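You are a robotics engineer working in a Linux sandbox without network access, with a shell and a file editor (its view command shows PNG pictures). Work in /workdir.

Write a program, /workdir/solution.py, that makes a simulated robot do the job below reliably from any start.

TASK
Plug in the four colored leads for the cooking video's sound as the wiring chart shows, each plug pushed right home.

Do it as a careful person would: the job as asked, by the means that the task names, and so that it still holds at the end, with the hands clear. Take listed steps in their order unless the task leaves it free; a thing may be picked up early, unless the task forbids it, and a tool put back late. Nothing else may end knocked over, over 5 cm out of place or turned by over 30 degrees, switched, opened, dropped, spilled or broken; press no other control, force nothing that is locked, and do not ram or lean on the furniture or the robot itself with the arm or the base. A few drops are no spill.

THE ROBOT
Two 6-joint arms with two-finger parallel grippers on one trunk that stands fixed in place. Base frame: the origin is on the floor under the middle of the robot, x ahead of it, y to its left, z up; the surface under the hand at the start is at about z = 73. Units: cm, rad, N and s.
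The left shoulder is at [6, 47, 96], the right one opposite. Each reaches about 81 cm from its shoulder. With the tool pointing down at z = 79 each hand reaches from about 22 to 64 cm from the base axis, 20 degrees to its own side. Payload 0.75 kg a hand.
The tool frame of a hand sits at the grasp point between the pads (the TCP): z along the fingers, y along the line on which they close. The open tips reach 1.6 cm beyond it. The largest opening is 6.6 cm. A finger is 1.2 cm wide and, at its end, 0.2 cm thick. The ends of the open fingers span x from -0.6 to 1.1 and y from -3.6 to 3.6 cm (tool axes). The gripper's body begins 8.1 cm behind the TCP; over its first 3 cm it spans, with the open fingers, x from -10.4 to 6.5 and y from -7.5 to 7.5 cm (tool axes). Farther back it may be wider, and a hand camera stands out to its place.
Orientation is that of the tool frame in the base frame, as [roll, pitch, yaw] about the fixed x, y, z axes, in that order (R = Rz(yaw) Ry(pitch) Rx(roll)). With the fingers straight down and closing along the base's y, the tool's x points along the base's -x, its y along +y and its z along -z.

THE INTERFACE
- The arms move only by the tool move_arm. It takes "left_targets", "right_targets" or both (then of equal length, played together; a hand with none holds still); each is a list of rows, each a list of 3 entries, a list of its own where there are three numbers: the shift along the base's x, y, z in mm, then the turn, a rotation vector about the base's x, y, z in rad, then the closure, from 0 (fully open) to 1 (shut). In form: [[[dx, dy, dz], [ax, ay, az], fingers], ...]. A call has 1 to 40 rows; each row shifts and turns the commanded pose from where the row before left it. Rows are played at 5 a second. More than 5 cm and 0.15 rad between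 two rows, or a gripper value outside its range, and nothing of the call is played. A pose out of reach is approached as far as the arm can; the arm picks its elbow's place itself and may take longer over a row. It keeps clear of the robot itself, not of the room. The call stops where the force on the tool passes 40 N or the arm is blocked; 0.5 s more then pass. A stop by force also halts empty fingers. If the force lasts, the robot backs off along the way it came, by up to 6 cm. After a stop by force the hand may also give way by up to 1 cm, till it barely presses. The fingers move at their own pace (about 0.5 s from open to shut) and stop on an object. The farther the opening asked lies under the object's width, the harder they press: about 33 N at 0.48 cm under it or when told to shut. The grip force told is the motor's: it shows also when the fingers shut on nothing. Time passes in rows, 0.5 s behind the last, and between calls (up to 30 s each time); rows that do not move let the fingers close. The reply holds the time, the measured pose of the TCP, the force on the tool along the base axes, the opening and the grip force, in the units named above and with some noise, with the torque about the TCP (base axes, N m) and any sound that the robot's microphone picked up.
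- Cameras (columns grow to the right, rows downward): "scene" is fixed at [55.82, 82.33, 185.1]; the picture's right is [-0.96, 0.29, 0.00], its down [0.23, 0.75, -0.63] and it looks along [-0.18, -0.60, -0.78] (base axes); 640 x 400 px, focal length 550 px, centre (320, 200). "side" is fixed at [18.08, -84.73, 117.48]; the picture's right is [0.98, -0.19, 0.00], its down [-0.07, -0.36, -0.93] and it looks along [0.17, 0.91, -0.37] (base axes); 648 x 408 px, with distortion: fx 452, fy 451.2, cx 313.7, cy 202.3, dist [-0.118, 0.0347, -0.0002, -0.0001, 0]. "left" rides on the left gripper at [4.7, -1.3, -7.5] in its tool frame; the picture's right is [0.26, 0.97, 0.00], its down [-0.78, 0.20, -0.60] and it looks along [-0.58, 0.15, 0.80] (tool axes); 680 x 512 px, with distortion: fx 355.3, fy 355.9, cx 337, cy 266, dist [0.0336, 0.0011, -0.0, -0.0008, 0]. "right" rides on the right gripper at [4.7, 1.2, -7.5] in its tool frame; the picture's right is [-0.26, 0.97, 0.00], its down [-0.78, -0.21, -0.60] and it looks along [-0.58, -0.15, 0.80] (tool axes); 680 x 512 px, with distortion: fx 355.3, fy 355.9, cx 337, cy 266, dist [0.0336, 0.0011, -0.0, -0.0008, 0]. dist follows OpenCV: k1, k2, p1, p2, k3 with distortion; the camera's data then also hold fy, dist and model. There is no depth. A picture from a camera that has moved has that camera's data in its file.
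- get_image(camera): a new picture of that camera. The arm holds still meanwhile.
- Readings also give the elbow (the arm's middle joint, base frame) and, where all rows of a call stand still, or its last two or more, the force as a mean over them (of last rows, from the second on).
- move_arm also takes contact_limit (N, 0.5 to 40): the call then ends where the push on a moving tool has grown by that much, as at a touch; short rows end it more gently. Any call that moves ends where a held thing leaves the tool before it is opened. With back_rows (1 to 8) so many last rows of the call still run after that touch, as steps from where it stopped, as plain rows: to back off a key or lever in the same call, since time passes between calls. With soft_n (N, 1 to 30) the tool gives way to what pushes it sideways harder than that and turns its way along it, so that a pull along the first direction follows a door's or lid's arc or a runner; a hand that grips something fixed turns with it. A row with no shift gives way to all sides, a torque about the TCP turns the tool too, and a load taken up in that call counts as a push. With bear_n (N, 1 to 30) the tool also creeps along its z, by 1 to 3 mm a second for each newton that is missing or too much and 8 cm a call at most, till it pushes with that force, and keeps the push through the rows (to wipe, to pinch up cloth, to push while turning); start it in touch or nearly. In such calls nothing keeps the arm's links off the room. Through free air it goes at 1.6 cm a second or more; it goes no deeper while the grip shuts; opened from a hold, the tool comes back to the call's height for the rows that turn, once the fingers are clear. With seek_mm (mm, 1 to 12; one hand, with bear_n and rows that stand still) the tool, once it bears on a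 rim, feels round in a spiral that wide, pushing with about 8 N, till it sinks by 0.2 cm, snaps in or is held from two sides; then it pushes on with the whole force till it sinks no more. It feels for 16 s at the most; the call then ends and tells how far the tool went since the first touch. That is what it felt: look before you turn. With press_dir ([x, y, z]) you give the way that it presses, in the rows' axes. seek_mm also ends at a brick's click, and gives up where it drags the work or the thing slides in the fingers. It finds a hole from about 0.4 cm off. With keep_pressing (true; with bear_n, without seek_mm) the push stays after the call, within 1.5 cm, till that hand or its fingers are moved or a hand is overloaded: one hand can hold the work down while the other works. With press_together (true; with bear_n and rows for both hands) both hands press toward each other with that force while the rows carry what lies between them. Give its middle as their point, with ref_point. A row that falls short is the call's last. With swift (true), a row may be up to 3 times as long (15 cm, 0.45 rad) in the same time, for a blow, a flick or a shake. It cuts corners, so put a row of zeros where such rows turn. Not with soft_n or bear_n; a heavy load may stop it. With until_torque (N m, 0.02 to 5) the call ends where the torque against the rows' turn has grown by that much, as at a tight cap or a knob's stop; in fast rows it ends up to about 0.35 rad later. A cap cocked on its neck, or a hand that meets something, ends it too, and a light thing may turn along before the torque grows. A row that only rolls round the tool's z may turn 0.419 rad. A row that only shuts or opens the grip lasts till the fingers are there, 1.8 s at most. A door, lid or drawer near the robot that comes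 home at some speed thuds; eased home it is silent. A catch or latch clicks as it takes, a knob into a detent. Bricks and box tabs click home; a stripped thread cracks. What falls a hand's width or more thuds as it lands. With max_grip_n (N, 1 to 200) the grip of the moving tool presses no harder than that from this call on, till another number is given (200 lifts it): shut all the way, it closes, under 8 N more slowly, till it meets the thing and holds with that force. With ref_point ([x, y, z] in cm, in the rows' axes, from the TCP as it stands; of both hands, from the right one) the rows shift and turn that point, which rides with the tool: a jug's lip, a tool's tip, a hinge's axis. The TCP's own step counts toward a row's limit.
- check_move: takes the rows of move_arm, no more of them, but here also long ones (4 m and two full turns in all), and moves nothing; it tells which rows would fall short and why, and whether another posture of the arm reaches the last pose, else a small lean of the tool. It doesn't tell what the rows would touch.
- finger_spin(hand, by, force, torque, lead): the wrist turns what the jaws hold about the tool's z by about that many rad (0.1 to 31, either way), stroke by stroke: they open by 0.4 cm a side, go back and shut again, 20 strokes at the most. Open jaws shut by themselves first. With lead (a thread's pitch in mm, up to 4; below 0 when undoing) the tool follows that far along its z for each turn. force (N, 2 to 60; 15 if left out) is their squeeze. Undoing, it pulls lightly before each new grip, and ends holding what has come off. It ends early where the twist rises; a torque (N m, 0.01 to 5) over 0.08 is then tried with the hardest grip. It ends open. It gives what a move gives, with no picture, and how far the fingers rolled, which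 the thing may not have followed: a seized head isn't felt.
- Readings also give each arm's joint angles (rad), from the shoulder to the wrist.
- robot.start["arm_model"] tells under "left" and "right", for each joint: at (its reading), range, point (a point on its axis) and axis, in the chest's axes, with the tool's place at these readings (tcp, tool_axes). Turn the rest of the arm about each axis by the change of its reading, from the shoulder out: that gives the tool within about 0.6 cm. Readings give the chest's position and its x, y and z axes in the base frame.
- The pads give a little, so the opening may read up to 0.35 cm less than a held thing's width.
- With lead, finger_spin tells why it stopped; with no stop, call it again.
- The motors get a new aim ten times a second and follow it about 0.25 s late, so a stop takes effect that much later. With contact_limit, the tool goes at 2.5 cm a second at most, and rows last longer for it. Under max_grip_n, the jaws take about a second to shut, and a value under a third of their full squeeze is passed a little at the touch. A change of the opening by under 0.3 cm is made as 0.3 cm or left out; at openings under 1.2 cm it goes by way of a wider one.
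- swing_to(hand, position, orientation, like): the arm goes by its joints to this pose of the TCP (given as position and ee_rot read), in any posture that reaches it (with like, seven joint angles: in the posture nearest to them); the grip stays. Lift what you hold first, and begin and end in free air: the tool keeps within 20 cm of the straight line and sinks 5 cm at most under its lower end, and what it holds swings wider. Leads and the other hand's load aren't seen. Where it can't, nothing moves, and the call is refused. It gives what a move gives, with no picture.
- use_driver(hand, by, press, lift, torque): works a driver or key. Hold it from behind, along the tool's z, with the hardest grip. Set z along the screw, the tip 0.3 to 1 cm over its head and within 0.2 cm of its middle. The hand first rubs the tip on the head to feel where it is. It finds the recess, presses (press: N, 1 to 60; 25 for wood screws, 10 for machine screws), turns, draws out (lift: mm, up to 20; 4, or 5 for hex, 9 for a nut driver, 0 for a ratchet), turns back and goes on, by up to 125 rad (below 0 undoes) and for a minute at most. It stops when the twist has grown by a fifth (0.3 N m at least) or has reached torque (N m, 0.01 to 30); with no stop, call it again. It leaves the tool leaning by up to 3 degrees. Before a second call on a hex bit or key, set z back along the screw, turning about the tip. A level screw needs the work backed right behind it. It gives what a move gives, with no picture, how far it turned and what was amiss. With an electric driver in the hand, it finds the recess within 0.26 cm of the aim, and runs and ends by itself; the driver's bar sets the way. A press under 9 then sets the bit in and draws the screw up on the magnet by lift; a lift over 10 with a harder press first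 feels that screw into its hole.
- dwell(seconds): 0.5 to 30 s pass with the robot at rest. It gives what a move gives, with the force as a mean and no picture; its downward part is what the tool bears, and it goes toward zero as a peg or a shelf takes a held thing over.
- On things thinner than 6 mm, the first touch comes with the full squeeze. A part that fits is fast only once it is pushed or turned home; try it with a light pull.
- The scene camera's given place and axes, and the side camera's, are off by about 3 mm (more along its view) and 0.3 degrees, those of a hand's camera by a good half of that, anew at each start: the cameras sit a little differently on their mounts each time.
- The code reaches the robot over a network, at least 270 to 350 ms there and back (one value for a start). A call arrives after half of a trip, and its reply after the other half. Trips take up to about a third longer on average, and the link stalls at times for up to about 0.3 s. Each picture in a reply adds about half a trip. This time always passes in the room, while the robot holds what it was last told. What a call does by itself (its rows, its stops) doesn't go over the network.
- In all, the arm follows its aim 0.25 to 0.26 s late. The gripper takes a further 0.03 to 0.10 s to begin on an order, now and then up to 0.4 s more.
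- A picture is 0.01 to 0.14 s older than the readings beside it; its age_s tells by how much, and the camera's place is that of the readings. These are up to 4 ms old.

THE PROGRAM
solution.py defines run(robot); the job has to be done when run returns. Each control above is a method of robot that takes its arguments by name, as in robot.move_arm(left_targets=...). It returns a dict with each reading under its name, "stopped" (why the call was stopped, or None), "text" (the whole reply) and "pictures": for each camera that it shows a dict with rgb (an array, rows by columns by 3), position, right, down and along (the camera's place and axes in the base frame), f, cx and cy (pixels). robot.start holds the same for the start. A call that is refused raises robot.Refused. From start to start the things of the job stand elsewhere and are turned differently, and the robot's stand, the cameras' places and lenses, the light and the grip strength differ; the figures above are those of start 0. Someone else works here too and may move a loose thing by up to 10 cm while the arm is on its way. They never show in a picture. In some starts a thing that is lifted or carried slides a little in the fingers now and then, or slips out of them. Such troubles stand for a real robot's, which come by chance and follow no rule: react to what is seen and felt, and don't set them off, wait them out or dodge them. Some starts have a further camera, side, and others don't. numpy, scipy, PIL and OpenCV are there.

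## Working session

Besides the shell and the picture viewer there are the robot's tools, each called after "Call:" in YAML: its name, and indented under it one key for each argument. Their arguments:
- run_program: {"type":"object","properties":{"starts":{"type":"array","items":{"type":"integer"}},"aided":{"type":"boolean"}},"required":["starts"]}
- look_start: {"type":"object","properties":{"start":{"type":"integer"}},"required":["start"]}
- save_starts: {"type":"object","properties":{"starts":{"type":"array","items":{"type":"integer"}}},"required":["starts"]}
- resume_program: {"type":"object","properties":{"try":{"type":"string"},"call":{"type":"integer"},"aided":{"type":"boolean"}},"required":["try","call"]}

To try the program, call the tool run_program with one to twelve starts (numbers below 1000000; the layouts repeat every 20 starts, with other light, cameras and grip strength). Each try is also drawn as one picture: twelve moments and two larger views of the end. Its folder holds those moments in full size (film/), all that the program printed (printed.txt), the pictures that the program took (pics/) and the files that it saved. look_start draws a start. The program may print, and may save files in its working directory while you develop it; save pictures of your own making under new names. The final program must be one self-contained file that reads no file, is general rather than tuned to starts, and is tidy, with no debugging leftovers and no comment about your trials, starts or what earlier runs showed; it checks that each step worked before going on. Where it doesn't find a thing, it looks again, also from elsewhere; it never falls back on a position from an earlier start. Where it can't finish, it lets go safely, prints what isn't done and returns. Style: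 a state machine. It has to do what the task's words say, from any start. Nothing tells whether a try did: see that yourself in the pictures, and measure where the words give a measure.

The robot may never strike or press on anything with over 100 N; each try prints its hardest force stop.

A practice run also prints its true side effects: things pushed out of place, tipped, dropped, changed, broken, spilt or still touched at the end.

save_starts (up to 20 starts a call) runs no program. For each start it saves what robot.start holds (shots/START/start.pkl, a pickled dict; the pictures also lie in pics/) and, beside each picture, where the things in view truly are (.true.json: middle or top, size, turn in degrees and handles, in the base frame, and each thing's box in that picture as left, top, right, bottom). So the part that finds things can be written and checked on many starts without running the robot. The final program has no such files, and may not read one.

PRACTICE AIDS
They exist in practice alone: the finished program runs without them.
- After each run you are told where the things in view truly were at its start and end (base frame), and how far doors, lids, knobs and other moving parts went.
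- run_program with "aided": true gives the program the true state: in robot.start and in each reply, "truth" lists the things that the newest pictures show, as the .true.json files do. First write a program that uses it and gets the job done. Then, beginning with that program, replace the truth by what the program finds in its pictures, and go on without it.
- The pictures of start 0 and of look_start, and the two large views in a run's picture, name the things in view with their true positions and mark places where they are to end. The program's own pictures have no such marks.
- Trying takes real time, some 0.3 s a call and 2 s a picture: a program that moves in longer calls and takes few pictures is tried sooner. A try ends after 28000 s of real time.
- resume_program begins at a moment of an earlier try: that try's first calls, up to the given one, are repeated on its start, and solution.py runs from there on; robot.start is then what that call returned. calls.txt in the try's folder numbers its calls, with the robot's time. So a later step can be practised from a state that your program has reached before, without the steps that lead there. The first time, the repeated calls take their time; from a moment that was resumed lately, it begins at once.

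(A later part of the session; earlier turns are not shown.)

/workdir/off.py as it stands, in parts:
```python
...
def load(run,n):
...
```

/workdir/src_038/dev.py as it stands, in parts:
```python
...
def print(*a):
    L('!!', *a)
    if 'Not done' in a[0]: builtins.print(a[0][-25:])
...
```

Call:
run_program:
  starts: [62,63,65,66,68,69,70,71,72,73,74,107]

```text
start 62: the program ran to its end; ended at 610 s after 302 calls; force stops 2, the hardest at 40 N; side effects: none; picture: runs/039_start62/film.png
truly, at the start (base frame, cm): red lead middle [31.7, 24.2, 73.4]; red plug middle [39.9, 34.3, 73.7], turned -59.0 degrees; red plug middle [44.0, 27.4, 73.7], turned -60.0 degrees; blue lead middle [31.9, 14.7, 73.3]; blue plug middle [44.3, 17.2, 73.8], turned -99.0 degrees; blue plug middle [43.6, 9.2, 73.7], turned -97.0 degrees; green lead middle [32.7, -2.5, 73.3]; green plug middle [44.1, -6.1, 73.6], turned -127.0 degrees; green plug middle [39.3, -12.5, 73.6], turned -127.0 degrees; yellow lead middle [24.3, -32.1, 73.0]; yellow plug middle [35.7, -29.4, 73.6], turned -96.0 degrees; yellow plug middle [34.8, -37.4, 73.6], turned -96.0 degrees; first mixer knob middle [57.0, 7.8, 81.4], turned to 0.0 degrees (shut 0.0, open 270.0); second mixer knob middle [57.0, 3.9, 81.4], turned to 0.0 degrees (shut 0.0, open 270.0); mixer phones knob middle [57.1, -0.1, 81.4], turned to 0.0 degrees (shut 0.0, open 270.0); mixer line knob middle [57.1, -4.1, 81.4], turned to 0.0 degrees (shut 0.0, open 270.0)
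truly, at the end (base frame, cm): red lead middle [40.7, 18.7, 74.8]; red plug middle [52.3, 30.0, 77.6], turned -90.0 degrees; red plug middle [52.3, 9.0, 77.6], turned -90.0 degrees; blue lead middle [42.5, 6.2, 75.6]; blue plug middle [52.3, 19.0, 77.6], turned -90.0 degrees; blue plug middle [52.3, 4.0, 77.6], turned -90.0 degrees; green lead middle [40.4, -12.5, 74.8]; green plug middle [51.5, -6.0, 77.6], turned -90.0 degrees; green plug middle [51.5, -20.3, 77.6], turned -90.0 degrees; yellow lead middle [40.7, -22.8, 75.1]; yellow plug middle [51.3, -11.0, 77.6], turned -90.0 degrees; yellow plug middle [51.3, -34.7, 77.6], turned -90.0 degrees; bean jar middle [30.6, -52.5, 78.2], turned -107.0 degrees; bean jar middle [30.6, -61.5, 78.2], turned -90.0 degrees; bean jar middle [30.6, -70.5, 78.2], turned -73.0 degrees; vented sprouter lid middle [47.8, 61.2, 74.5], turned 1.0 degrees
truly, parts that move: first mixer knob turns from 0 (shut) to 270 (open) degrees: 0 at the start, 0 to 0 on the way, 0 at the end; second mixer knob turns from 0 (shut) to 270 (open) degrees: 0 at the start, 0 to 0 on the way, 0 at the end; mixer phones knob turns from 0 (shut) to 270 (open) degrees: 0 at the start, 0 to 0 on the way, 0 at the end; mixer line knob turns from 0 (shut) to 270 (open) degrees: 0 at the start, 0 to 0 on the way, 0 at the end
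battery 12 V: the plug does not lie as it did

start 63: the program ran to its end; ended at 626 s after 307 calls; force stops 1, the hardest at 40 N; side effects: none; picture: runs/039_start63/film.png
truly, at the start (base frame, cm): red lead middle [32.2, 34.9, 73.3]; red plug middle [44.9, 34.4, 73.7], turned -110.0 degrees; red plug middle [42.2, 26.9, 73.7], turned -110.0 degrees; blue lead middle [33.8, 0.9, 73.3]; blue plug middle [43.4, 9.3, 73.7], turned -67.0 degrees; blue plug middle [46.5, 2.0, 73.7], turned -67.0 degrees; green lead middle [33.9, -21.1, 73.3]; green plug middle [41.7, -12.8, 73.6], turned -53.0 degrees; green plug middle [46.6, -19.2, 73.6], turned -53.0 degrees; yellow lead middle [33.5, -37.1, 73.3]; yellow plug middle [40.4, -27.5, 73.6], turned -55.0 degrees; yellow plug middle [44.9, -34.1, 73.6], turned -55.0 degrees; mixer line knob middle [57.0, -4.1, 81.4], turned to 0.0 degrees (shut 0.0, open 270.0); first mixer knob middle [57.0, 7.8, 81.4], turned to 0.0 degrees (shut 0.0, open 270.0); second mixer knob middle [57.0, 3.8, 81.4], turned to 0.0 degrees (shut 0.0, open 270.0); mixer phones knob middle [57.0, -0.1, 81.4], turned to 0.0 degrees (shut 0.0, open 270.0)
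truly, at the end (base frame, cm): red lead middle [40.5, 19.3, 75.2]; red plug middle [52.3, 30.0, 77.6], turned -90.0 degrees; red plug middle [52.3, 9.0, 77.6], turned -90.0 degrees; blue lead middle [40.3, 12.0, 74.9]; blue plug middle [52.3, 19.0, 77.6], turned -90.0 degrees; blue plug middle [52.3, 4.0, 77.6], turned -90.0 degrees; green lead middle [40.4, -11.1, 74.9]; green plug middle [51.5, -6.0, 77.6], turned -90.0 degrees; green plug middle [51.5, -20.3, 77.6], turned -90.0 degrees; yellow lead middle [40.6, -22.8, 75.2]; yellow plug middle [51.3, -11.0, 77.6], turned -89.0 degrees; yellow plug middle [51.3, -34.7, 77.6], turned -90.0 degrees; bean jar middle [30.6, -52.5, 78.2], turned -107.0 degrees; bean jar middle [30.6, -61.5, 78.2], turned -90.0 degrees; bean jar middle [30.6, -70.5, 78.2], turned -73.0 degrees; vented sprouter lid middle [47.8, 61.2, 74.5], turned 1.0 degrees
truly, parts that move: mixer line knob turns from 0 (shut) to 270 (open) degrees: 0 at the start, 0 to 0 on the way, 0 at the end; first mixer knob turns from 0 (shut) to 270 (open) degrees: 0 at the start, 0 to 0 on the way, 0 at the end; second mixer knob turns from 0 (shut) to 270 (open) degrees: 0 at the start, 0 to 0 on the way, 0 at the end; mixer phones knob turns from 0 (shut) to 270 (open) degrees: 0 at the start, 0 to 0 on the way, 0 at the end
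red microphone OUT: the plug does not lie as it did
mixer MIC 2: the plug does not lie as it did
battery 12 V: the plug does not lie as it did

start 65: the program ran to its end; ended at 660 s after 323 calls; force stops 6, the hardest at 40 N; side effects: none; picture: runs/039_start65/film.png
truly, at the start (base frame, cm): red lead middle [25.7, 17.0, 73.4]; red plug middle [36.7, 23.3, 73.7], turned -78.0 degrees; red plug middle [38.3, 15.4, 73.7], turned -79.0 degrees; blue lead middle [24.7, 1.2, 73.3]; blue plug middle [37.4, 3.1, 73.7], turned -101.0 degrees; blue plug middle [36.0, -4.8, 73.7], turned -100.0 degrees; green lead middle [26.4, -26.2, 73.3]; green plug middle [38.3, -24.3, 73.6], turned -100.0 degrees; green plug middle [36.8, -32.2, 73.6], turned -100.0 degrees; yellow lead middle [31.4, -43.9, 73.3]; yellow plug middle [43.1, -42.0, 73.6], turned -101.0 degrees; yellow plug middle [41.5, -49.9, 73.6], turned -101.0 degrees; first mixer knob middle [52.0, -2.2, 81.4], turned to 0.0 degrees (shut 0.0, open 270.0); second mixer knob middle [52.0, -6.2, 81.4], turned to 0.0 degrees (shut 0.0, open 270.0); mixer phones knob middle [52.0, -10.1, 81.4], turned to 0.0 degrees (shut 0.0, open 270.0); mixer line knob middle [52.0, -14.1, 81.4], turned to 0.0 degrees (shut 0.0, open 270.0)
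truly, at the end (base frame, cm): red lead middle [35.4, 9.9, 74.9]; red plug middle [47.3, 20.0, 77.6], turned -90.0 degrees; red plug middle [47.3, -1.0, 77.6], turned -90.0 degrees; blue lead middle [37.3, -3.4, 75.4]; blue plug middle [47.3, 9.0, 77.6], turned -90.0 degrees; blue plug middle [47.3, -6.0, 77.6], turned -90.0 degrees; green lead middle [35.4, -23.0, 74.9]; green plug middle [46.5, -16.0, 77.6], turned -90.0 degrees; green plug middle [46.5, -30.3, 77.6], turned -90.0 degrees; yellow lead middle [35.6, -32.7, 75.2]; yellow plug middle [46.3, -21.0, 77.6], turned -89.0 degrees; yellow plug middle [46.3, -44.7, 77.6], turned -90.0 degrees; vented sprouter lid middle [42.8, 51.2, 74.5], turned 1.0 degrees; bean jar middle [25.6, -62.5, 78.2], turned -107.0 degrees; siphon cap middle [38.0, 62.2, 75.1], turned -90.0 degrees; mixer line knob middle [52.0, -14.1, 81.4], turned to 0.0 degrees (shut 0.0, open 270.0)
truly, parts that move: first mixer knob turns from 0 (shut) to 270 (open) degrees: 0 at the start, 0 to 0 on the way, 0 at the end; second mixer knob turns from 0 (shut) to 270 (open) degrees: 0 at the start, 0 to 0 on the way, 0 at the end; mixer phones knob turns from 0 (shut) to 270 (open) degrees: 0 at the start, 0 to 0 on the way, 0 at the end; mixer line knob turns from 0 (shut) to 270 (open) degrees: 0 at the start, 0 to 0 on the way, 0 at the end
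battery 12 V: the plug does not lie as it did

start 66: the program ran to its end; ended at 610 s after 305 calls; force stops 2, the hardest at 40 N; side effects: none; picture: runs/039_start66/film.png
truly, at the start (base frame, cm): red lead middle [28.2, 24.8, 73.3]; red plug middle [40.7, 27.1, 73.7], turned -98.0 degrees; red plug middle [39.6, 19.2, 73.7], turned -98.0 degrees; blue lead middle [27.8, 4.0, 73.3]; blue plug middle [38.0, 10.4, 73.7], turned -74.0 degrees; blue plug middle [40.9, 3.0, 73.7], turned -79.0 degrees; green lead middle [33.8, -13.7, 73.3]; green plug middle [40.5, -4.4, 73.6], turned -57.0 degrees; green plug middle [45.6, -10.3, 73.6], turned -55.0 degrees; yellow lead middle [32.5, -28.3, 73.3]; yellow plug middle [44.1, -26.1, 73.6], turned -101.0 degrees; yellow plug middle [42.9, -34.1, 73.6], turned -99.0 degrees; mixer line knob middle [57.0, -4.1, 81.4], turned to 0.0 degrees (shut 0.0, open 270.0); mixer phones knob middle [57.0, -0.1, 81.4], turned to 0.0 degrees (shut 0.0, open 270.0); second mixer knob middle [57.0, 3.8, 81.4], turned to 0.0 degrees (shut 0.0, open 270.0); bean jar middle [30.6, -52.5, 78.2], turned -107.0 degrees
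truly, at the end (base frame, cm): red lead middle [40.3, 19.8, 75.0]; red plug middle [52.3, 30.0, 77.6], turned -90.0 degrees; red plug middle [52.3, 9.0, 77.6], turned -90.0 degrees; blue lead middle [40.7, 11.1, 74.9]; blue plug middle [52.3, 19.0, 77.6], turned -90.0 degrees; blue plug middle [52.3, 4.0, 77.6], turned -90.0 degrees; green lead middle [41.9, -8.5, 75.5]; green plug middle [51.5, -6.0, 77.6], turned -90.0 degrees; green plug middle [51.5, -20.3, 77.6], turned -90.0 degrees; yellow lead middle [40.6, -23.5, 75.1]; yellow plug middle [51.3, -11.0, 77.7], turned -90.0 degrees; yellow plug middle [51.3, -34.7, 77.6], turned -90.0 degrees; bean jar middle [30.6, -52.5, 78.2], turned -107.0 degrees; bean jar middle [30.6, -61.5, 78.2], turned -90.0 degrees; bean jar middle [30.6, -70.5, 78.2], turned -73.0 degrees; vented sprouter lid middle [47.8, 61.2, 74.5], turned 1.0 degrees
truly, parts that move: mixer line knob turns from 0 (shut) to 270 (open) degrees: 0 at the start, 0 to 0 on the way, 0 at the end; mixer phones knob turns from 0 (shut) to 270 (open) degrees: 0 at the start, 0 to 0 on the way, 0 at the end; second mixer knob turns from 0 (shut) to 270 (open) degrees: 0 at the start, 0 to 0 on the way, 0 at the end; first mixer knob turns from 0 (shut) to 270 (open) degrees: 0 at the start, 0 to 0 on the way, 0 at the end

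start 68: the program ran to its end; ended at 600 s after 303 calls; force stops 1, the hardest at 40 N; side effects: none; picture: runs/039_start68/film.png
truly, at the start (base frame, cm): red lead middle [29.0, 25.2, 73.3]; red plug middle [41.2, 29.0, 73.7], turned -91.0 degrees; red plug middle [41.0, 21.0, 73.7], turned -91.0 degrees; blue lead middle [30.5, 6.1, 73.3]; blue plug middle [42.0, 11.6, 73.7], turned -83.0 degrees; blue plug middle [43.0, 3.7, 73.7], turned -83.0 degrees; green lead middle [35.6, -11.3, 73.3]; green plug middle [46.9, -7.3, 73.6], turned -90.0 degrees; green plug middle [46.9, -15.3, 73.6], turned -90.0 degrees; yellow lead middle [30.7, -31.9, 73.3]; yellow plug middle [42.3, -29.9, 73.6], turned -100.0 degrees; yellow plug middle [40.9, -37.8, 73.6], turned -100.0 degrees; mixer line knob middle [57.0, -4.1, 81.4], turned to 0.0 degrees (shut 0.0, open 270.0); first mixer knob middle [57.0, 7.8, 81.4], turned to 0.0 degrees (shut 0.0, open 270.0); second mixer knob middle [57.0, 3.8, 81.4], turned to 0.0 degrees (shut 0.0, open 270.0); mixer phones knob middle [57.0, -0.1, 81.4], turned to 0.0 degrees (shut 0.0, open 270.0)
truly, at the end (base frame, cm): red lead middle [40.5, 19.6, 75.1]; red plug middle [52.3, 30.0, 77.6], turned -90.0 degrees; red plug middle [52.3, 9.0, 77.6], turned -90.0 degrees; blue lead middle [40.5, 11.3, 74.9]; blue plug middle [52.3, 19.0, 77.6], turned -90.0 degrees; blue plug middle [52.3, 4.0, 77.6], turned -90.0 degrees; green lead middle [40.3, -13.0, 74.9]; green plug middle [51.5, -6.0, 77.6], turned -90.0 degrees; green plug middle [51.5, -20.3, 77.6], turned -90.0 degrees; yellow lead middle [40.6, -22.7, 75.1]; yellow plug middle [51.3, -11.0, 77.6], turned -90.0 degrees; yellow plug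 middle [51.3, -34.7, 77.6], turned -90.0 degrees; bean jar middle [30.6, -52.5, 78.2], turned -107.0 degrees; bean jar middle [30.6, -61.5, 78.2], turned -90.0 degrees; bean jar middle [30.6, -70.5, 78.2], turned -73.0 degrees; vented sprouter lid middle [47.8, 61.2, 74.5], turned 1.0 degrees
truly, parts that move: mixer line knob turns from 0 (shut) to 270 (open) degrees: 0 at the start, 0 to 0 on the way, 0 at the end; first mixer knob turns from 0 (shut) to 270 (open) degrees: 0 at the start, 0 to 0 on the way, 0 at the end; second mixer knob turns from 0 (shut) to 270 (open) degrees: 0 at the start, 0 to 0 on the way, 0 at the end; mixer phones knob turns from 0 (shut) to 270 (open) degrees: 0 at the start, 0 to 0 on the way, 0 at the end
battery 12 V: the plug does not lie as it did

start 69: the program ran to its end; ended at 662 s after 331 calls; force stops 1, the hardest at 40 N; side effects: none; picture: runs/039_start69/film.png
truly, at the start (base frame, cm): red lead middle [30.5, 23.8, 73.3]; red plug middle [43.0, 26.4, 73.7], turned -97.0 degrees; red plug middle [42.0, 18.4, 73.7], turned -97.0 degrees; blue lead middle [34.5, 2.3, 73.4]; blue plug middle [46.7, 6.3, 73.7], turned -90.0 degrees; blue plug middle [46.7, -1.8, 73.8], turned -92.0 degrees; green lead middle [34.4, -6.2, 73.3]; green plug middle [46.3, -6.3, 73.6], turned -110.0 degrees; green plug middle [43.8, -13.9, 73.6], turned -108.0 degrees; yellow lead middle [34.7, -33.7, 73.3]; yellow plug middle [42.1, -24.6, 73.6], turned -59.0 degrees; yellow plug middle [46.3, -31.5, 73.6], turned -59.0 degrees; first mixer knob middle [57.0, 7.8, 81.4], turned to 0.0 degrees (shut 0.0, open 270.0); second mixer knob middle [57.0, 3.8, 81.4], turned to 0.0 degrees (shut 0.0, open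 270.0); mixer line knob middle [57.0, -4.1, 81.4], turned to 0.0 degrees (shut 0.0, open 270.0); mixer phones knob middle [57.0, -0.1, 81.4], turned to 0.0 degrees (shut 0.0, open 270.0)
truly, at the end (base frame, cm): red lead middle [40.5, 19.6, 75.1]; red plug middle [52.3, 30.0, 77.6], turned -90.0 degrees; red plug middle [52.3, 9.0, 77.6], turned -90.0 degrees; blue lead middle [40.5, 11.3, 74.9]; blue plug middle [52.3, 19.0, 77.6], turned -90.0 degrees; blue plug middle [52.3, 4.0, 77.6], turned -90.0 degrees; green lead middle [40.5, -13.0, 74.8]; green plug middle [51.5, -6.0, 77.6], turned -90.0 degrees; green plug middle [51.5, -20.3, 77.6], turned -90.0 degrees; yellow lead middle [40.7, -22.9, 75.0]; yellow plug middle [51.3, -11.0, 77.6], turned -90.0 degrees; yellow plug middle [51.3, -34.7, 77.6], turned -90.0 degrees; bean jar middle [30.6, -52.5, 78.2], turned -107.0 degrees; bean jar middle [30.6, -61.5, 78.2], turned -90.0 degrees; bean jar middle [30.6, -70.5, 78.2], turned -73.0 degrees; vented sprouter lid middle [47.8, 61.2, 74.5], turned 1.0 degrees
truly, parts that move: first mixer knob turns from 0 (shut) to 270 (open) degrees: 0 at the start, 0 to 0 on the way, 0 at the end; second mixer knob turns from 0 (shut) to 270 (open) degrees: 0 at the start, 0 to 0 on the way, 0 at the end; mixer line knob turns from 0 (shut) to 270 (open) degrees: 0 at the start, 0 to 0 on the way, 0 at the end; mixer phones knob turns from 0 (shut) to 270 (open) degrees: 0 at the start, 0 to 0 on the way, 0 at the end

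start 70: the program ran to its end; ended at 608 s after 299 calls; force stops 1, the hardest at 40 N; side effects: none; picture: runs/039_start70/film.png
truly, at the start (base frame, cm): red lead middle [30.7, 29.9, 73.3]; red plug middle [42.0, 35.8, 73.7], turned -81.0 degrees; red plug middle [43.3, 27.9, 73.7], turned -81.0 degrees; blue lead middle [28.1, 1.1, 73.3]; blue plug middle [38.6, 8.4, 73.7], turned -73.0 degrees; blue plug middle [40.9, 0.8, 73.7], turned -73.0 degrees; green lead middle [35.0, -22.2, 73.3]; green plug middle [43.9, -14.2, 73.6], turned -68.0 degrees; green plug middle [47.0, -21.6, 73.6], turned -68.0 degrees; yellow lead middle [27.8, -38.4, 73.2]; yellow plug middle [37.3, -31.5, 73.6], turned -74.0 degrees; yellow plug middle [39.5, -39.2, 73.6], turned -74.0 degrees; mixer line knob middle [57.0, -4.1, 81.4], turned to 0.0 degrees (shut 0.0, open 270.0); mixer phones knob middle [57.0, -0.1, 81.4], turned to 0.0 degrees (shut 0.0, open 270.0); second mixer knob middle [57.0, 3.8, 81.4], turned to 0.0 degrees (shut 0.0, open 270.0); first mixer knob middle [57.0, 7.8, 81.4], turned to 0.0 degrees (shut 0.0, open 270.0)
truly, at the end (base frame, cm): red lead middle [40.6, 19.1, 75.1]; red plug middle [52.3, 30.0, 77.6], turned -90.0 degrees; red plug middle [52.3, 9.0, 77.6], turned -90.0 degrees; blue lead middle [40.3, 12.3, 74.9]; blue plug middle [52.3, 19.0, 77.6], turned -90.0 degrees; blue plug middle [52.3, 4.0, 77.6], turned -90.0 degrees; green lead middle [40.3, -13.0, 74.9]; green plug middle [51.5, -6.0, 77.6], turned -90.0 degrees; green plug middle [51.5, -20.3, 77.6], turned -90.0 degrees; yellow lead middle [40.6, -22.8, 75.1]; yellow plug middle [51.3, -11.0, 77.6], turned -90.0 degrees; yellow plug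 middle [51.3, -34.7, 77.6], turned -90.0 degrees; bean jar middle [30.6, -52.5, 78.2], turned -107.0 degrees; bean jar middle [30.6, -61.5, 78.2], turned -90.0 degrees; bean jar middle [30.6, -70.5, 78.2], turned -73.0 degrees; vented sprouter lid middle [47.8, 61.2, 74.5], turned 1.0 degrees
truly, parts that move: mixer line knob turns from 0 (shut) to 270 (open) degrees: 0 at the start, 0 to 0 on the way, 0 at the end; mixer phones knob turns from 0 (shut) to 270 (open) degrees: 0 at the start, 0 to 0 on the way, 0 at the end; second mixer knob turns from 0 (shut) to 270 (open) degrees: 0 at the start, 0 to 0 on the way, 0 at the end; first mixer knob turns from 0 (shut) to 270 (open) degrees: 0 at the start, 0 to 0 on the way, 0 at the end
red microphone OUT: the plug does not lie as it did
mixer MIC 2: the plug does not lie as it did
battery 12 V: the plug does not lie as it did

start 71: the program ran to its end; ended at 659 s after 306 calls; force stops 4, the hardest at 40 N; side effects: none; picture: runs/039_start71/film.png
truly, at the start (base frame, cm): red lead middle [32.2, 24.1, 73.3]; red plug middle [43.0, 30.9, 73.7], turned -77.0 degrees; red plug middle [44.9, 23.1, 73.7], turned -77.0 degrees; blue lead middle [31.7, 2.3, 73.3]; blue plug middle [43.6, 7.5, 73.7], turned -85.0 degrees; blue plug middle [44.2, -0.4, 73.7], turned -88.0 degrees; green lead middle [33.4, -3.2, 73.4]; green plug middle [45.4, -5.4, 73.6], turned -123.0 degrees; green plug middle [41.0, -12.1, 73.6], turned -121.0 degrees; yellow lead middle [35.7, -39.8, 73.3]; yellow plug middle [42.6, -30.2, 73.6], turned -55.0 degrees; yellow plug middle [47.1, -36.8, 73.6], turned -55.0 degrees; first mixer knob middle [57.0, 12.8, 81.4], turned to 0.0 degrees (shut 0.0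, open 270.0); second mixer knob middle [57.0, 8.8, 81.4], turned to 0.0 degrees (shut 0.0, open 270.0); mixer phones knob middle [57.0, 4.9, 81.4], turned to 0.0 degrees (shut 0.0, open 270.0); mixer line knob middle [57.0, 0.9, 81.4], turned to 0.0 degrees (shut 0.0, open 270.0)
truly, at the end (base frame, cm): red lead middle [40.6, 24.6, 74.8]; red plug middle [52.3, 35.0, 77.6], turned -90.0 degrees; red plug middle [52.3, 14.0, 77.6], turned -90.0 degrees; blue lead middle [40.6, 15.2, 74.9]; blue plug middle [52.3, 24.0, 77.6], turned -90.0 degrees; blue plug middle [52.3, 9.0, 77.6], turned -90.0 degrees; green lead middle [41.1, -5.1, 75.0]; green plug middle [51.5, -1.0, 77.6], turned -90.0 degrees; green plug middle [51.5, -15.3, 77.6], turned -91.0 degrees; yellow lead middle [40.8, -17.8, 74.9]; yellow plug middle [51.3, -6.0, 77.6], turned -90.0 degrees; yellow plug middle [51.3, -29.7, 77.6], turned -90.0 degrees; bean jar middle [30.6, -47.5, 78.2], turned -107.0 degrees; bean jar middle [30.6, -56.5, 78.2], turned -90.0 degrees; bean jar middle [30.6, -65.5, 78.2], turned -73.0 degrees; jar rack middle [48.3, -60.0, 79.2], turned -90.0 degrees
truly, parts that move: first mixer knob turns from 0 (shut) to 270 (open) degrees: 0 at the start, 0 to 0 on the way, 0 at the end; second mixer knob turns from 0 (shut) to 270 (open) degrees: 0 at the start, 0 to 0 on the way, 0 at the end; mixer phones knob turns from 0 (shut) to 270 (open) degrees: 0 at the start, 0 to 0 on the way, 0 at the end; mixer line knob turns from 0 (shut) to 270 (open) degrees: 0 at the start, 0 to 0 on the way, 0 at the end
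battery 12 V: the plug does not lie as it did

start 72: the program ran to its end; ended at 643 s after 309 calls; force stops 0; side effects: none; picture: runs/039_start72/film.png
truly, at the start (base frame, cm): red lead middle [28.9, 37.7, 73.3]; red plug middle [41.2, 41.1, 73.7], turned -93.0 degrees; red plug middle [40.8, 33.1, 73.7], turned -93.0 degrees; blue lead middle [29.0, 8.1, 73.4]; blue plug middle [37.4, 17.7, 73.7], turned -59.0 degrees; blue plug middle [41.5, 10.9, 73.7], turned -59.0 degrees; green lead middle [28.3, -3.9, 73.3]; green plug middle [40.2, -5.5, 73.6], turned -117.0 degrees; green plug middle [36.6, -12.6, 73.6], turned -117.0 degrees; yellow lead middle [28.7, -20.8, 73.3]; yellow plug middle [40.3, -18.7, 73.6], turned -100.0 degrees; yellow plug middle [39.0, -26.6, 73.6], turned -100.0 degrees; mixer line knob middle [57.0, 0.9, 81.4], turned to 0.0 degrees (shut 0.0, open 270.0); mixer phones knob middle [57.0, 4.9, 81.4], turned to 0.0 degrees (shut 0.0, open 270.0); first mixer knob middle [57.0, 12.8, 81.4], turned to 0.0 degrees (shut 0.0, open 270.0); second mixer knob middle [57.0, 8.8, 81.4], turned to 0.0 degrees (shut 0.0, open 270.0)
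truly, at the end (base frame, cm): red lead middle [40.4, 24.4, 75.1]; red plug middle [52.3, 35.0, 77.6], turned -90.0 degrees; red plug middle [52.3, 14.0, 77.6], turned -90.0 degrees; blue lead middle [40.3, 16.8, 74.9]; blue plug middle [52.3, 24.0, 77.6], turned -90.0 degrees; blue plug middle [52.3, 9.0, 77.6], turned -90.0 degrees; green lead middle [40.5, -8.0, 74.9]; green plug middle [51.5, -1.0, 77.6], turned -90.0 degrees; green plug middle [51.5, -15.3, 77.6], turned -90.0 degrees; yellow lead middle [40.6, -17.9, 75.2]; yellow plug middle [51.3, -6.0, 77.6], turned -90.0 degrees; yellow plug middle [51.3, -29.7, 77.6], turned -91.0 degrees; bean jar middle [30.6, -47.5, 78.2], turned -107.0 degrees; bean jar middle [30.6, -56.5, 78.2], turned -90.0 degrees; bean jar middle [30.6, -65.5, 78.2], turned -73.0 degrees; jar rack middle [48.3, -60.0, 79.2], turned -90.0 degrees
truly, parts that move: mixer line knob turns from 0 (shut) to 270 (open) degrees: 0 at the start, 0 to 0 on the way, 0 at the end; mixer phones knob turns from 0 (shut) to 270 (open) degrees: 0 at the start, 0 to 0 on the way, 0 at the end; first mixer knob turns from 0 (shut) to 270 (open) degrees: 0 at the start, 0 to 0 on the way, 0 at the end; second mixer knob turns from 0 (shut) to 270 (open) degrees: 0 at the start, 0 to 0 on the way, 0 at the end
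mixer MIC 2: the plug does not lie as it did
red microphone OUT: the plug does not lie as it did

start 73: the program ran to its end; ended at 640 s after 312 calls; force stops 1, the hardest at 40 N; side effects: none; picture: runs/039_start73/film.png
truly, at the start (base frame, cm): red lead middle [27.8, 19.1, 73.3]; red plug middle [38.2, 26.5, 73.7], turned -73.0 degrees; red plug middle [40.6, 18.8, 73.7], turned -73.0 degrees; blue lead middle [32.2, -0.9, 73.3]; blue plug middle [43.5, 5.1, 73.7], turned -80.0 degrees; blue plug middle [44.8, -2.8, 73.7], turned -80.0 degrees; green lead middle [34.3, -22.7, 73.3]; green plug middle [44.7, -16.8, 73.6], turned -80.0 degrees; green plug middle [46.1, -24.6, 73.6], turned -80.0 degrees; yellow lead middle [32.4, -45.7, 73.3]; yellow plug middle [42.9, -40.3, 73.6], turned -82.0 degrees; yellow plug middle [43.9, -48.2, 73.6], turned -82.0 degrees; first mixer knob middle [57.0, 2.8, 81.4], turned to 0.0 degrees (shut 0.0, open 270.0); second mixer knob middle [57.0, -1.2, 81.4], turned to 0.0 degrees (shut 0.0, open 270.0); mixer phones knob middle [57.0, -5.1, 81.4], turned to 0.0 degrees (shut 0.0, open 270.0); mixer line knob middle [57.0, -9.1, 81.4], turned to 0.0 degrees (shut 0.0, open 270.0)
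truly, at the end (base frame, cm): red lead middle [40.5, 14.6, 75.1]; red plug middle [52.3, 25.0, 77.6], turned -90.0 degrees; red plug middle [52.3, 4.0, 77.6], turned -90.0 degrees; blue lead middle [40.5, 6.3, 74.7]; blue plug middle [52.3, 14.0, 77.6], turned -90.0 degrees; blue plug middle [52.3, -1.0, 77.6], turned -90.0 degrees; green lead middle [40.4, -17.9, 74.8]; green plug middle [51.5, -11.0, 77.6], turned -90.0 degrees; green plug middle [51.5, -25.3, 77.6], turned -90.0 degrees; yellow lead middle [40.6, -27.7, 75.1]; yellow plug middle [51.3, -16.0, 77.6], turned -90.0 degrees; yellow plug middle [51.3, -39.7, 77.6], turned -90.0 degrees; bean jar middle [30.6, -57.5, 78.2], turned -107.0 degrees; bean jar middle [30.6, -66.5, 78.2], turned -90.0 degrees; vented sprouter lid middle [47.8, 56.2, 74.5], turned 1.0 degrees; siphon cap middle [43.0, 67.2, 75.1], turned -90.0 degrees
truly, parts that move: first mixer knob turns from 0 (shut) to 270 (open) degrees: 0 at the start, 0 to 0 on the way, 0 at the end; second mixer knob turns from 0 (shut) to 270 (open) degrees: 0 at the start, 0 to 0 on the way, 0 at the end; mixer phones knob turns from 0 (shut) to 270 (open) degrees: 0 at the start, 0 to 0 on the way, 0 at the end; mixer line knob turns from 0 (shut) to 270 (open) degrees: 0 at the start, 0 to 0 on the way, 0 at the end
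battery 12 V: the plug does not lie as it did

start 74: the program ran to its end; ended at 582 s after 296 calls; force stops 2, the hardest at 40 N; side effects: none; picture: runs/039_start74/film.png
truly, at the start (base frame, cm): red lead middle [32.5, 31.7, 73.3]; red plug middle [43.8, 37.6, 73.7], turned -80.0 degrees; red plug middle [45.1, 29.8, 73.7], turned -80.0 degrees; blue lead middle [33.9, 11.0, 73.3]; blue plug middle [43.8, 19.0, 73.7], turned -70.0 degrees; blue plug middle [46.6, 11.5, 73.7], turned -70.0 degrees; green lead middle [35.1, -21.8, 73.3]; green plug middle [43.8, -13.5, 73.6], turned -66.0 degrees; green plug middle [47.1, -20.8, 73.6], turned -66.0 degrees; yellow lead middle [25.2, -33.4, 73.1]; yellow plug middle [35.1, -27.1, 73.7], turned -77.0 degrees; yellow plug middle [36.8, -34.9, 73.6], turned -77.0 degrees; first mixer knob middle [57.0, 7.8, 81.4], turned to 0.0 degrees (shut 0.0, open 270.0); second mixer knob middle [57.0, 3.8, 81.4], turned to 0.0 degrees (shut 0.0, open 270.0); mixer phones knob middle [57.0, -0.1, 81.4], turned to 0.0 degrees (shut 0.0, open 270.0); mixer line knob middle [57.0, -4.1, 81.4], turned to 0.0 degrees (shut 0.0, open 270.0)
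truly, at the end (base frame, cm): red lead middle [40.5, 19.4, 75.1]; red plug middle [52.3, 30.0, 77.6], turned -90.0 degrees; red plug middle [52.3, 9.0, 77.6], turned -90.0 degrees; blue lead middle [40.4, 11.6, 74.8]; blue plug middle [52.3, 19.0, 77.6], turned -90.0 degrees; blue plug middle [52.3, 4.0, 77.6], turned -90.0 degrees; green lead middle [40.4, -13.2, 74.9]; green plug middle [51.5, -6.0, 77.6], turned -90.0 degrees; green plug middle [51.5, -20.3, 77.6], turned -90.0 degrees; yellow lead middle [40.7, -23.1, 74.9]; yellow plug middle [51.3, -11.0, 77.6], turned -90.0 degrees; yellow plug middle [51.3, -34.7, 77.6], turned -90.0 degrees; bean jar middle [30.6, -52.5, 78.2], turned -107.0 degrees; bean jar middle [30.6, -61.5, 78.2], turned -90.0 degrees; bean jar middle [30.6, -70.5, 78.2], turned -73.0 degrees; vented sprouter lid middle [47.8, 61.2, 74.5], turned 1.0 degrees
truly, parts that move: first mixer knob turns from 0 (shut) to 270 (open) degrees: 0 at the start, 0 to 0 on the way, 0 at the end; second mixer knob turns from 0 (shut) to 270 (open) degrees: 0 at the start, 0 to 0 on the way, 0 at the end; mixer phones knob turns from 0 (shut) to 270 (open) degrees: 0 at the start, 0 to 0 on the way, 0 at the end; mixer line knob turns from 0 (shut) to 270 (open) degrees: 0 at the start, 0 to 0 on the way, 0 at the end
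red microphone OUT: the plug does not lie as it did
mixer POWER: the plug does not lie as it did

start 107: the program ran to its end; ended at 808 s after 433 calls; force stops 4, the hardest at 40 N; side effects: none; picture: runs/039_start107/film.png
truly, at the start (base frame, cm): red lead middle [26.3, 16.9, 73.2]; red plug middle [35.4, 26.3, 73.7], turned -62.0 degrees; red plug middle [38.7, 18.4, 73.7], turned -64.0 degrees; blue lead middle [31.6, 3.6, 73.5]; blue plug middle [45.2, 4.0, 73.7], turned -104.0 degrees; blue plug middle [41.2, -2.7, 73.7], turned -102.0 degrees; green lead middle [33.6, -12.1, 73.4]; green plug middle [45.0, -8.4, 73.6], turned -95.0 degrees; green plug middle [45.0, -16.6, 73.6], turned -91.0 degrees; yellow lead middle [30.4, -27.1, 73.3]; yellow plug middle [41.7, -24.1, 73.6], turned -93.0 degrees; yellow plug middle [41.2, -31.9, 73.6], turned -95.0 degrees; mixer line knob middle [57.0, -4.1, 81.4], turned to 0.0 degrees (shut 0.0, open 270.0); mixer phones knob middle [57.0, -0.1, 81.4], turned to 0.0 degrees (shut 0.0, open 270.0); first mixer knob middle [57.0, 7.8, 81.4], turned to 0.0 degrees (shut 0.0, open 270.0); second mixer knob middle [57.0, 3.8, 81.4], turned to 0.0 degrees (shut 0.0, open 270.0)
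truly, at the end (base frame, cm): red lead middle [40.4, 20.3, 74.9]; red plug middle [52.3, 30.0, 77.6], turned -90.0 degrees; red plug middle [52.3, 9.0, 77.6], turned -90.0 degrees; blue lead middle [42.5, 6.5, 75.4]; blue plug middle [52.3, 19.0, 77.6], turned -90.0 degrees; blue plug middle [52.2, 4.0, 77.6], turned -90.0 degrees; green lead middle [41.9, -9.1, 75.1]; green plug middle [51.5, -6.0, 77.6], turned -91.0 degrees; green plug middle [51.5, -20.3, 77.6], turned -91.0 degrees; yellow lead middle [41.0, -25.0, 74.9]; yellow plug middle [51.3, -11.0, 77.6], turned -90.0 degrees; yellow plug middle [51.3, -34.7, 77.6], turned -90.0 degrees; bean jar middle [30.6, -52.5, 78.2], turned -107.0 degrees; bean jar middle [30.6, -61.5, 78.2], turned -90.0 degrees; bean jar middle [30.6, -70.5, 78.2], turned -73.0 degrees; vented sprouter lid middle [47.8, 61.2, 74.5], turned 1.0 degrees
truly, parts that move: mixer line knob turns from 0 (shut) to 270 (open) degrees: 0 at the start, 0 to 0 on the way, 0 at the end; mixer phones knob turns from 0 (shut) to 270 (open) degrees: 0 at the start, 0 to 0 on the way, 0 at the end; first mixer knob turns from 0 (shut) to 270 (open) degrees: 0 at the start, 0 to 0 on the way, 0 at the end; second mixer knob turns from 0 (shut) to 270 (open) degrees: 0 at the start, 0 to 0 on the way, 0 at the end
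mixer LINE: the plug does not lie as it did
mixer LINE: the plug lies out of reach
mixer LINE: the fingers closed to 1.66 cm, not on the plug alone
mixer MIC 1: the plug does not lie as it did
blue microphone OUT: the plug does not lie as it did
mixer LINE: the fingers closed to 1.62 cm, not on the plug alone
```

View /workdir/runs/039_start107/film.png

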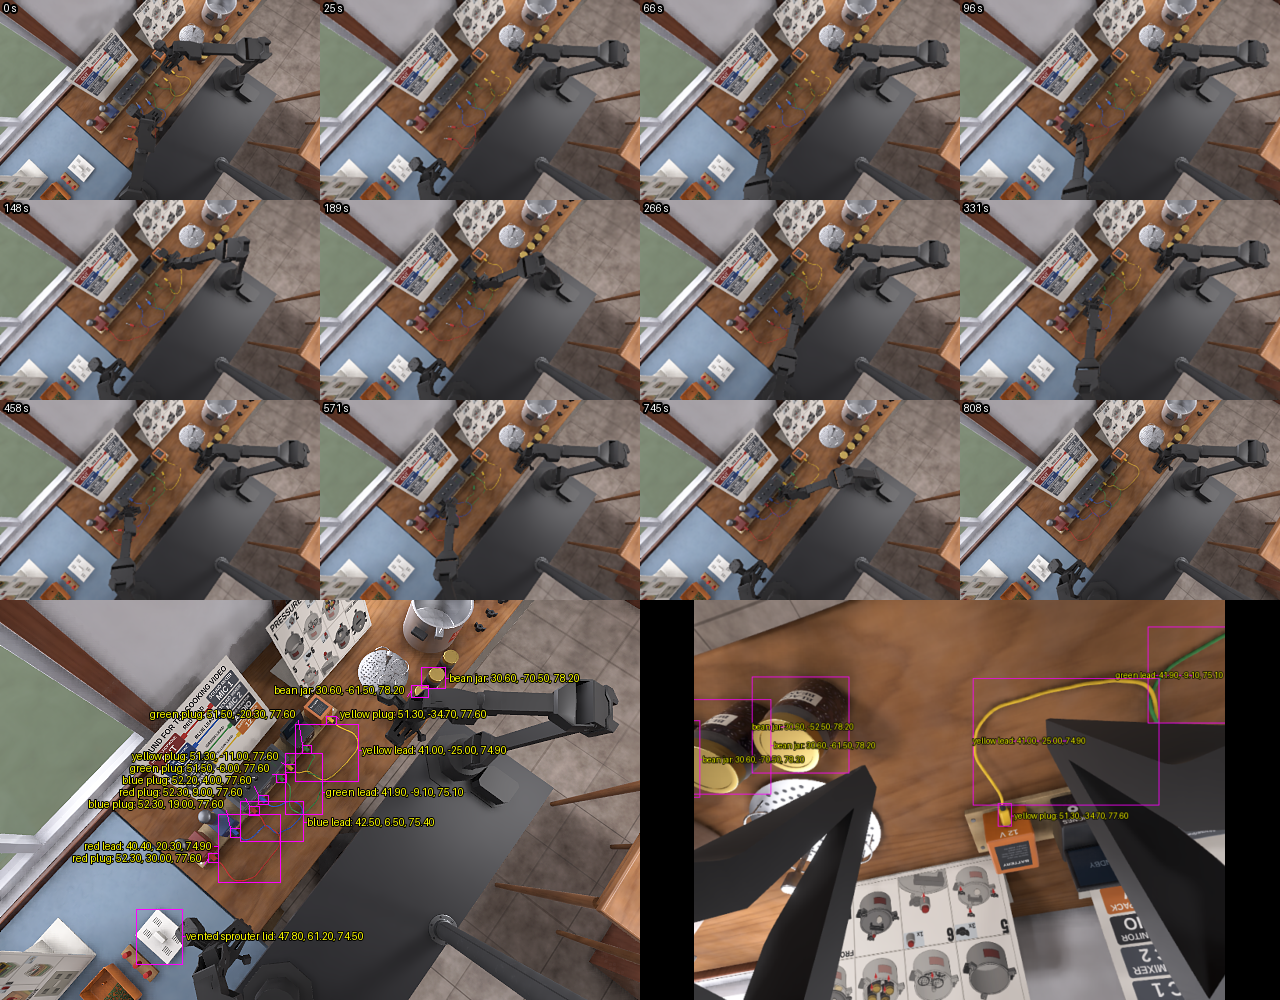

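```bash
cd /workdir && ls runs/039_start107 runs/039_start107/film; head -5 runs/039_start107/calls.txt | cut -c1-250; for d in runs/039_*; do echo "$d thud:$(grep -ci thud $d/calls.txt) left:$(grep -ciE 'slip|slid|leaves|left the' $d/calls.txt) snap:$(grep -ci snap $d/calls.txt) stop:$(grep -ci stop $d/calls.txt) notdone:$(grep -c 'Not done' $d/printed.txt)"; done; grep -ih stop runs/039_*/calls.txt | cut -c1-200 | head -20
```

```text
runs/039_start107:
calls.txt
film
film.png
pics
printed.txt
solution.py

runs/039_start107/film:
00_0s.png
01_25s.png
02_66s.png
03_96s.png
04_148s.png
05_189s.png
06_266s.png
07_331s.png
08_458s.png
09_571s.png
10_745s.png
11_808s.png
1 2.4 s move_arm
2 4.8 s move_arm
3 5.2 s get_image
4 8.5 s move_arm
5 8.8 s get_image
runs/039_start107 thud:0 left:0 snap:0 stop:0 notdone:0
runs/039_start62 thud:0 left:0 snap:0 stop:0 notdone:0
runs/039_start63 thud:0 left:0 snap:0 stop:0 notdone:0
runs/039_start65 thud:0 left:0 snap:0 stop:0 notdone:0
runs/039_start66 thud:0 left:0 snap:0 stop:0 notdone:0
runs/039_start68 thud:0 left:0 snap:0 stop:0 notdone:0
runs/039_start69 thud:0 left:0 snap:0 stop:0 notdone:0
runs/039_start70 thud:0 left:0 snap:0 stop:0 notdone:0
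runs/039_start71 thud:0 left:0 snap:0 stop:0 notdone:0
runs/039_start72 thud:0 left:0 snap:0 stop:0 notdone:0
runs/039_start73 thud:0 left:0 snap:0 stop:0 notdone:0
runs/039_start74 thud:0 left:0 snap:0 stop:0 notdone:0
```

```bash
cd /workdir && ls shots | tr '\n' ' '; ls shots/0 shots/0/pics; ls runs/039_start62/pics | head -8; python3 - <<'E'
import cv2,glob,json,pickle,numpy as np
tiles=[]
for s in range(20):
    st=pickle.load(open(f'shots/{s}/start.pkl','rb'))
    print(s,list(st['pictures']),end='; ')
E
```

```text
0 1 10 11 12 13 14 15 16 17 18 19 2 3 4 5 6 7 8 9 shots/0:
pics
start.pkl

shots/0/pics:
000_left.json
000_left.png
000_left.true.json
000_right.json
000_right.png
000_right.true.json
000_scene.json
000_scene.png
000_scene.true.json
000_side.json
000_side.png
000_side.true.json
000_left.json
000_left.png
000_right.json
000_right.png
000_scene.json
000_scene.png
000_side.json
000_side.png
0 ['scene', 'right', 'left', 'side']; 1 ['scene', 'right', 'left', 'side']; 2 ['scene', 'right', 'left', 'side']; 3 ['scene', 'right', 'left', 'side']; 4 ['scene', 'right', 'left', 'side']; 5 ['scene', 'right', 'left', 'side']; 6 ['scene', 'right', 'left', 'side']; 7 ['scene', 'right', 'left', 'side']; 8 ['scene', 'right', 'left', 'side']; 9 ['scene', 'right', 'left', 'side']; 10 ['scene', 'right', 'left', 'side']; 11 ['scene', 'right', 'left', 'side']; 12 ['scene', 'right', 'left', 'side']; 13 ['scene', 'right', 'left', 'side']; 14 ['scene', 'right', 'left', 'side']; 15 ['scene', 'right', 'left', 'side']; 16 ['scene', 'right', 'left', 'side']; 17 ['scene', 'right', 'left', 'side']; 18 ['scene', 'right', 'left', 'side']; 19 ['scene', 'right', 'left', 'side']; 
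```

```bash
cd /workdir && python3 - <<'E'
import cv2,pickle,numpy as np
tiles=[]
for s in range(20):
    im=cv2.imread(f'shots/{s}/pics/000_scene.png')
    M=cv2.getRotationMatrix2D((205,125),-45,1.7)
    M[:,2]+=np.array([160-205,100-125])
    t=cv2.warpAffine(im,M,(320,200),flags=cv2.INTER_CUBIC)
    cv2.putText(t,str(s),(3,15),0,0.5,(0,255,255),2)
    tiles.append(t)
cv2.imwrite('v/charts.png',np.vstack([np.hstack(tiles[i:i+4]) for i in range(0,20,4)]))
E
```

```text
(no output)
```

View /workdir/v/charts.png

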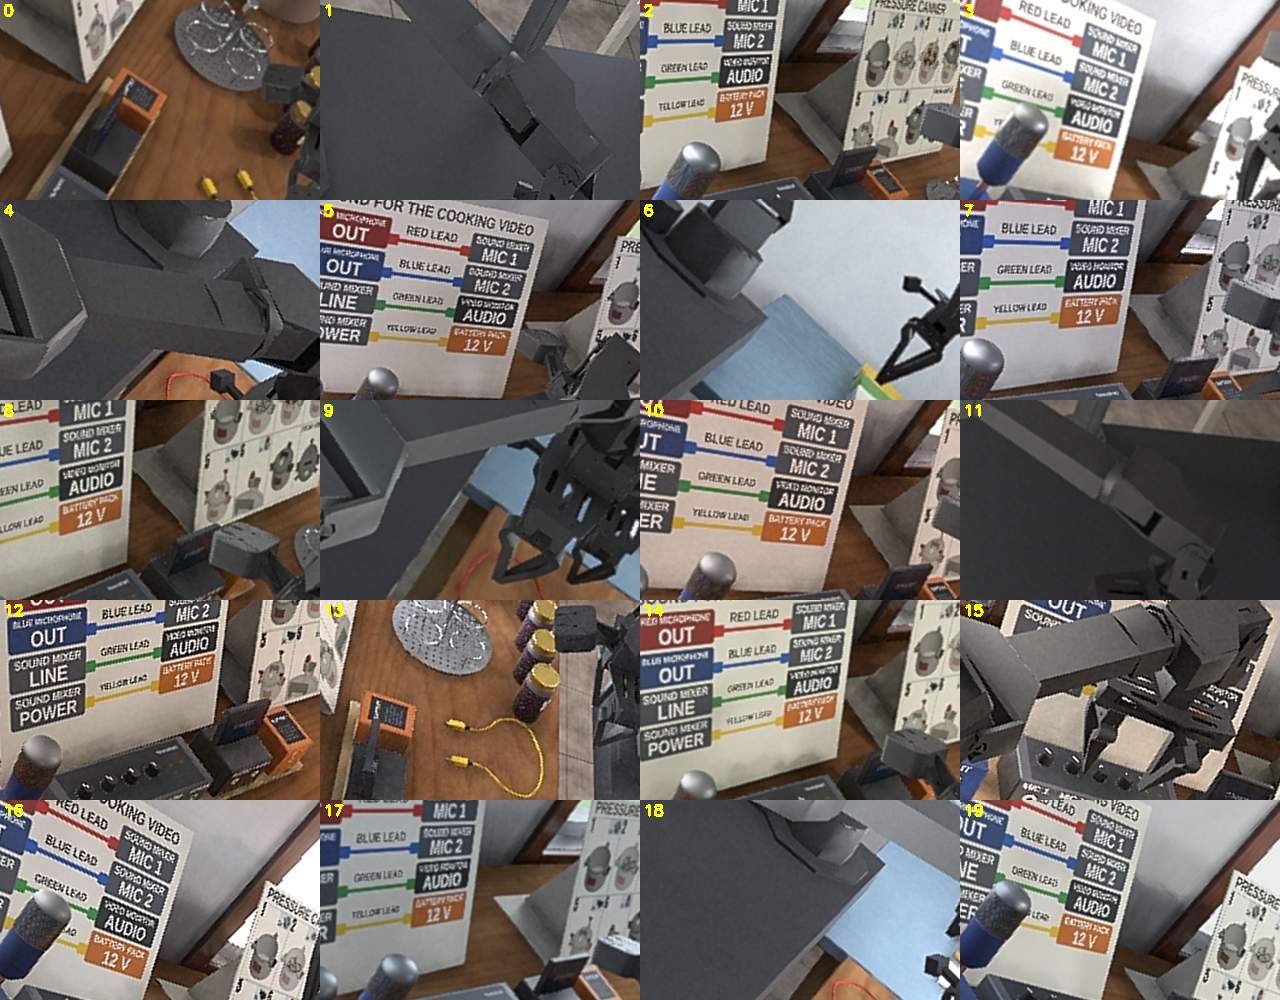

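```bash
cd /workdir && python3 - <<'E'
import cv2,pickle,json,glob,numpy as np
off={0:None}
def chart(path,ox,oy):
    j=json.load(open(path[:-4]+'.json')); im=cv2.imread(path)
    R=np.array([j['right'],j['down'],j['along']]);p=np.array(j['position'])
    u,v=np.meshgrid(np.linspace(0,1,400),np.linspace(0,1,260))
    P=np.stack([ox+13+8*(1-v), oy+18-56*u, 73+38*(1-v)],-1)
    L=(P-p)@R.T
    px=(j['f']*L[...,:2]/np.maximum(L[...,2:],1)+[j['cx'],j['cy']]).astype(np.float32)
    facing=(p[0]-ox-17)/np.linalg.norm(p-[ox+17,oy-10,92])
    return cv2.remap(im,px,None,cv2.INTER_CUBIC),facing
tiles=[]
for s in (0,1,4,6,9,11,13,15,18):
    ox=47.7 if s in (4,15) else 52.7
    best=min((chart(f'shots/{s}/pics/000_{c}.png',ox,7) for c in ('scene','side')),key=lambda t:t[1])
    t=best[0];cv2.putText(t,str(s),(3,15),0,0.5,(0,255,255),2);tiles.append(t)
cv2.imwrite('v/charts2.png',np.vstack([np.hstack(tiles[i:i+3]) for i in range(0,9,3)]))
E
```

```text
(no output)
```

View /workdir/v/charts2.png

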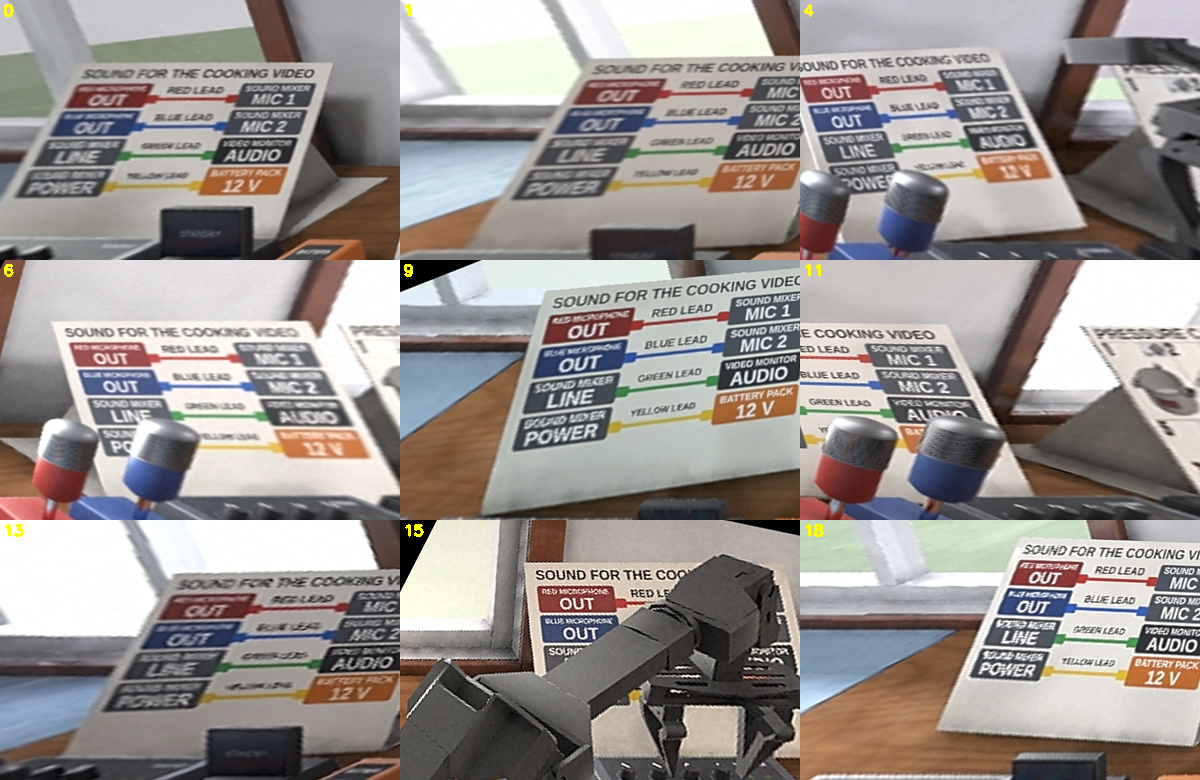

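```bash
cd /workdir && cmp solution.py runs/039_start107/solution.py && echo same
```

```text
same
```

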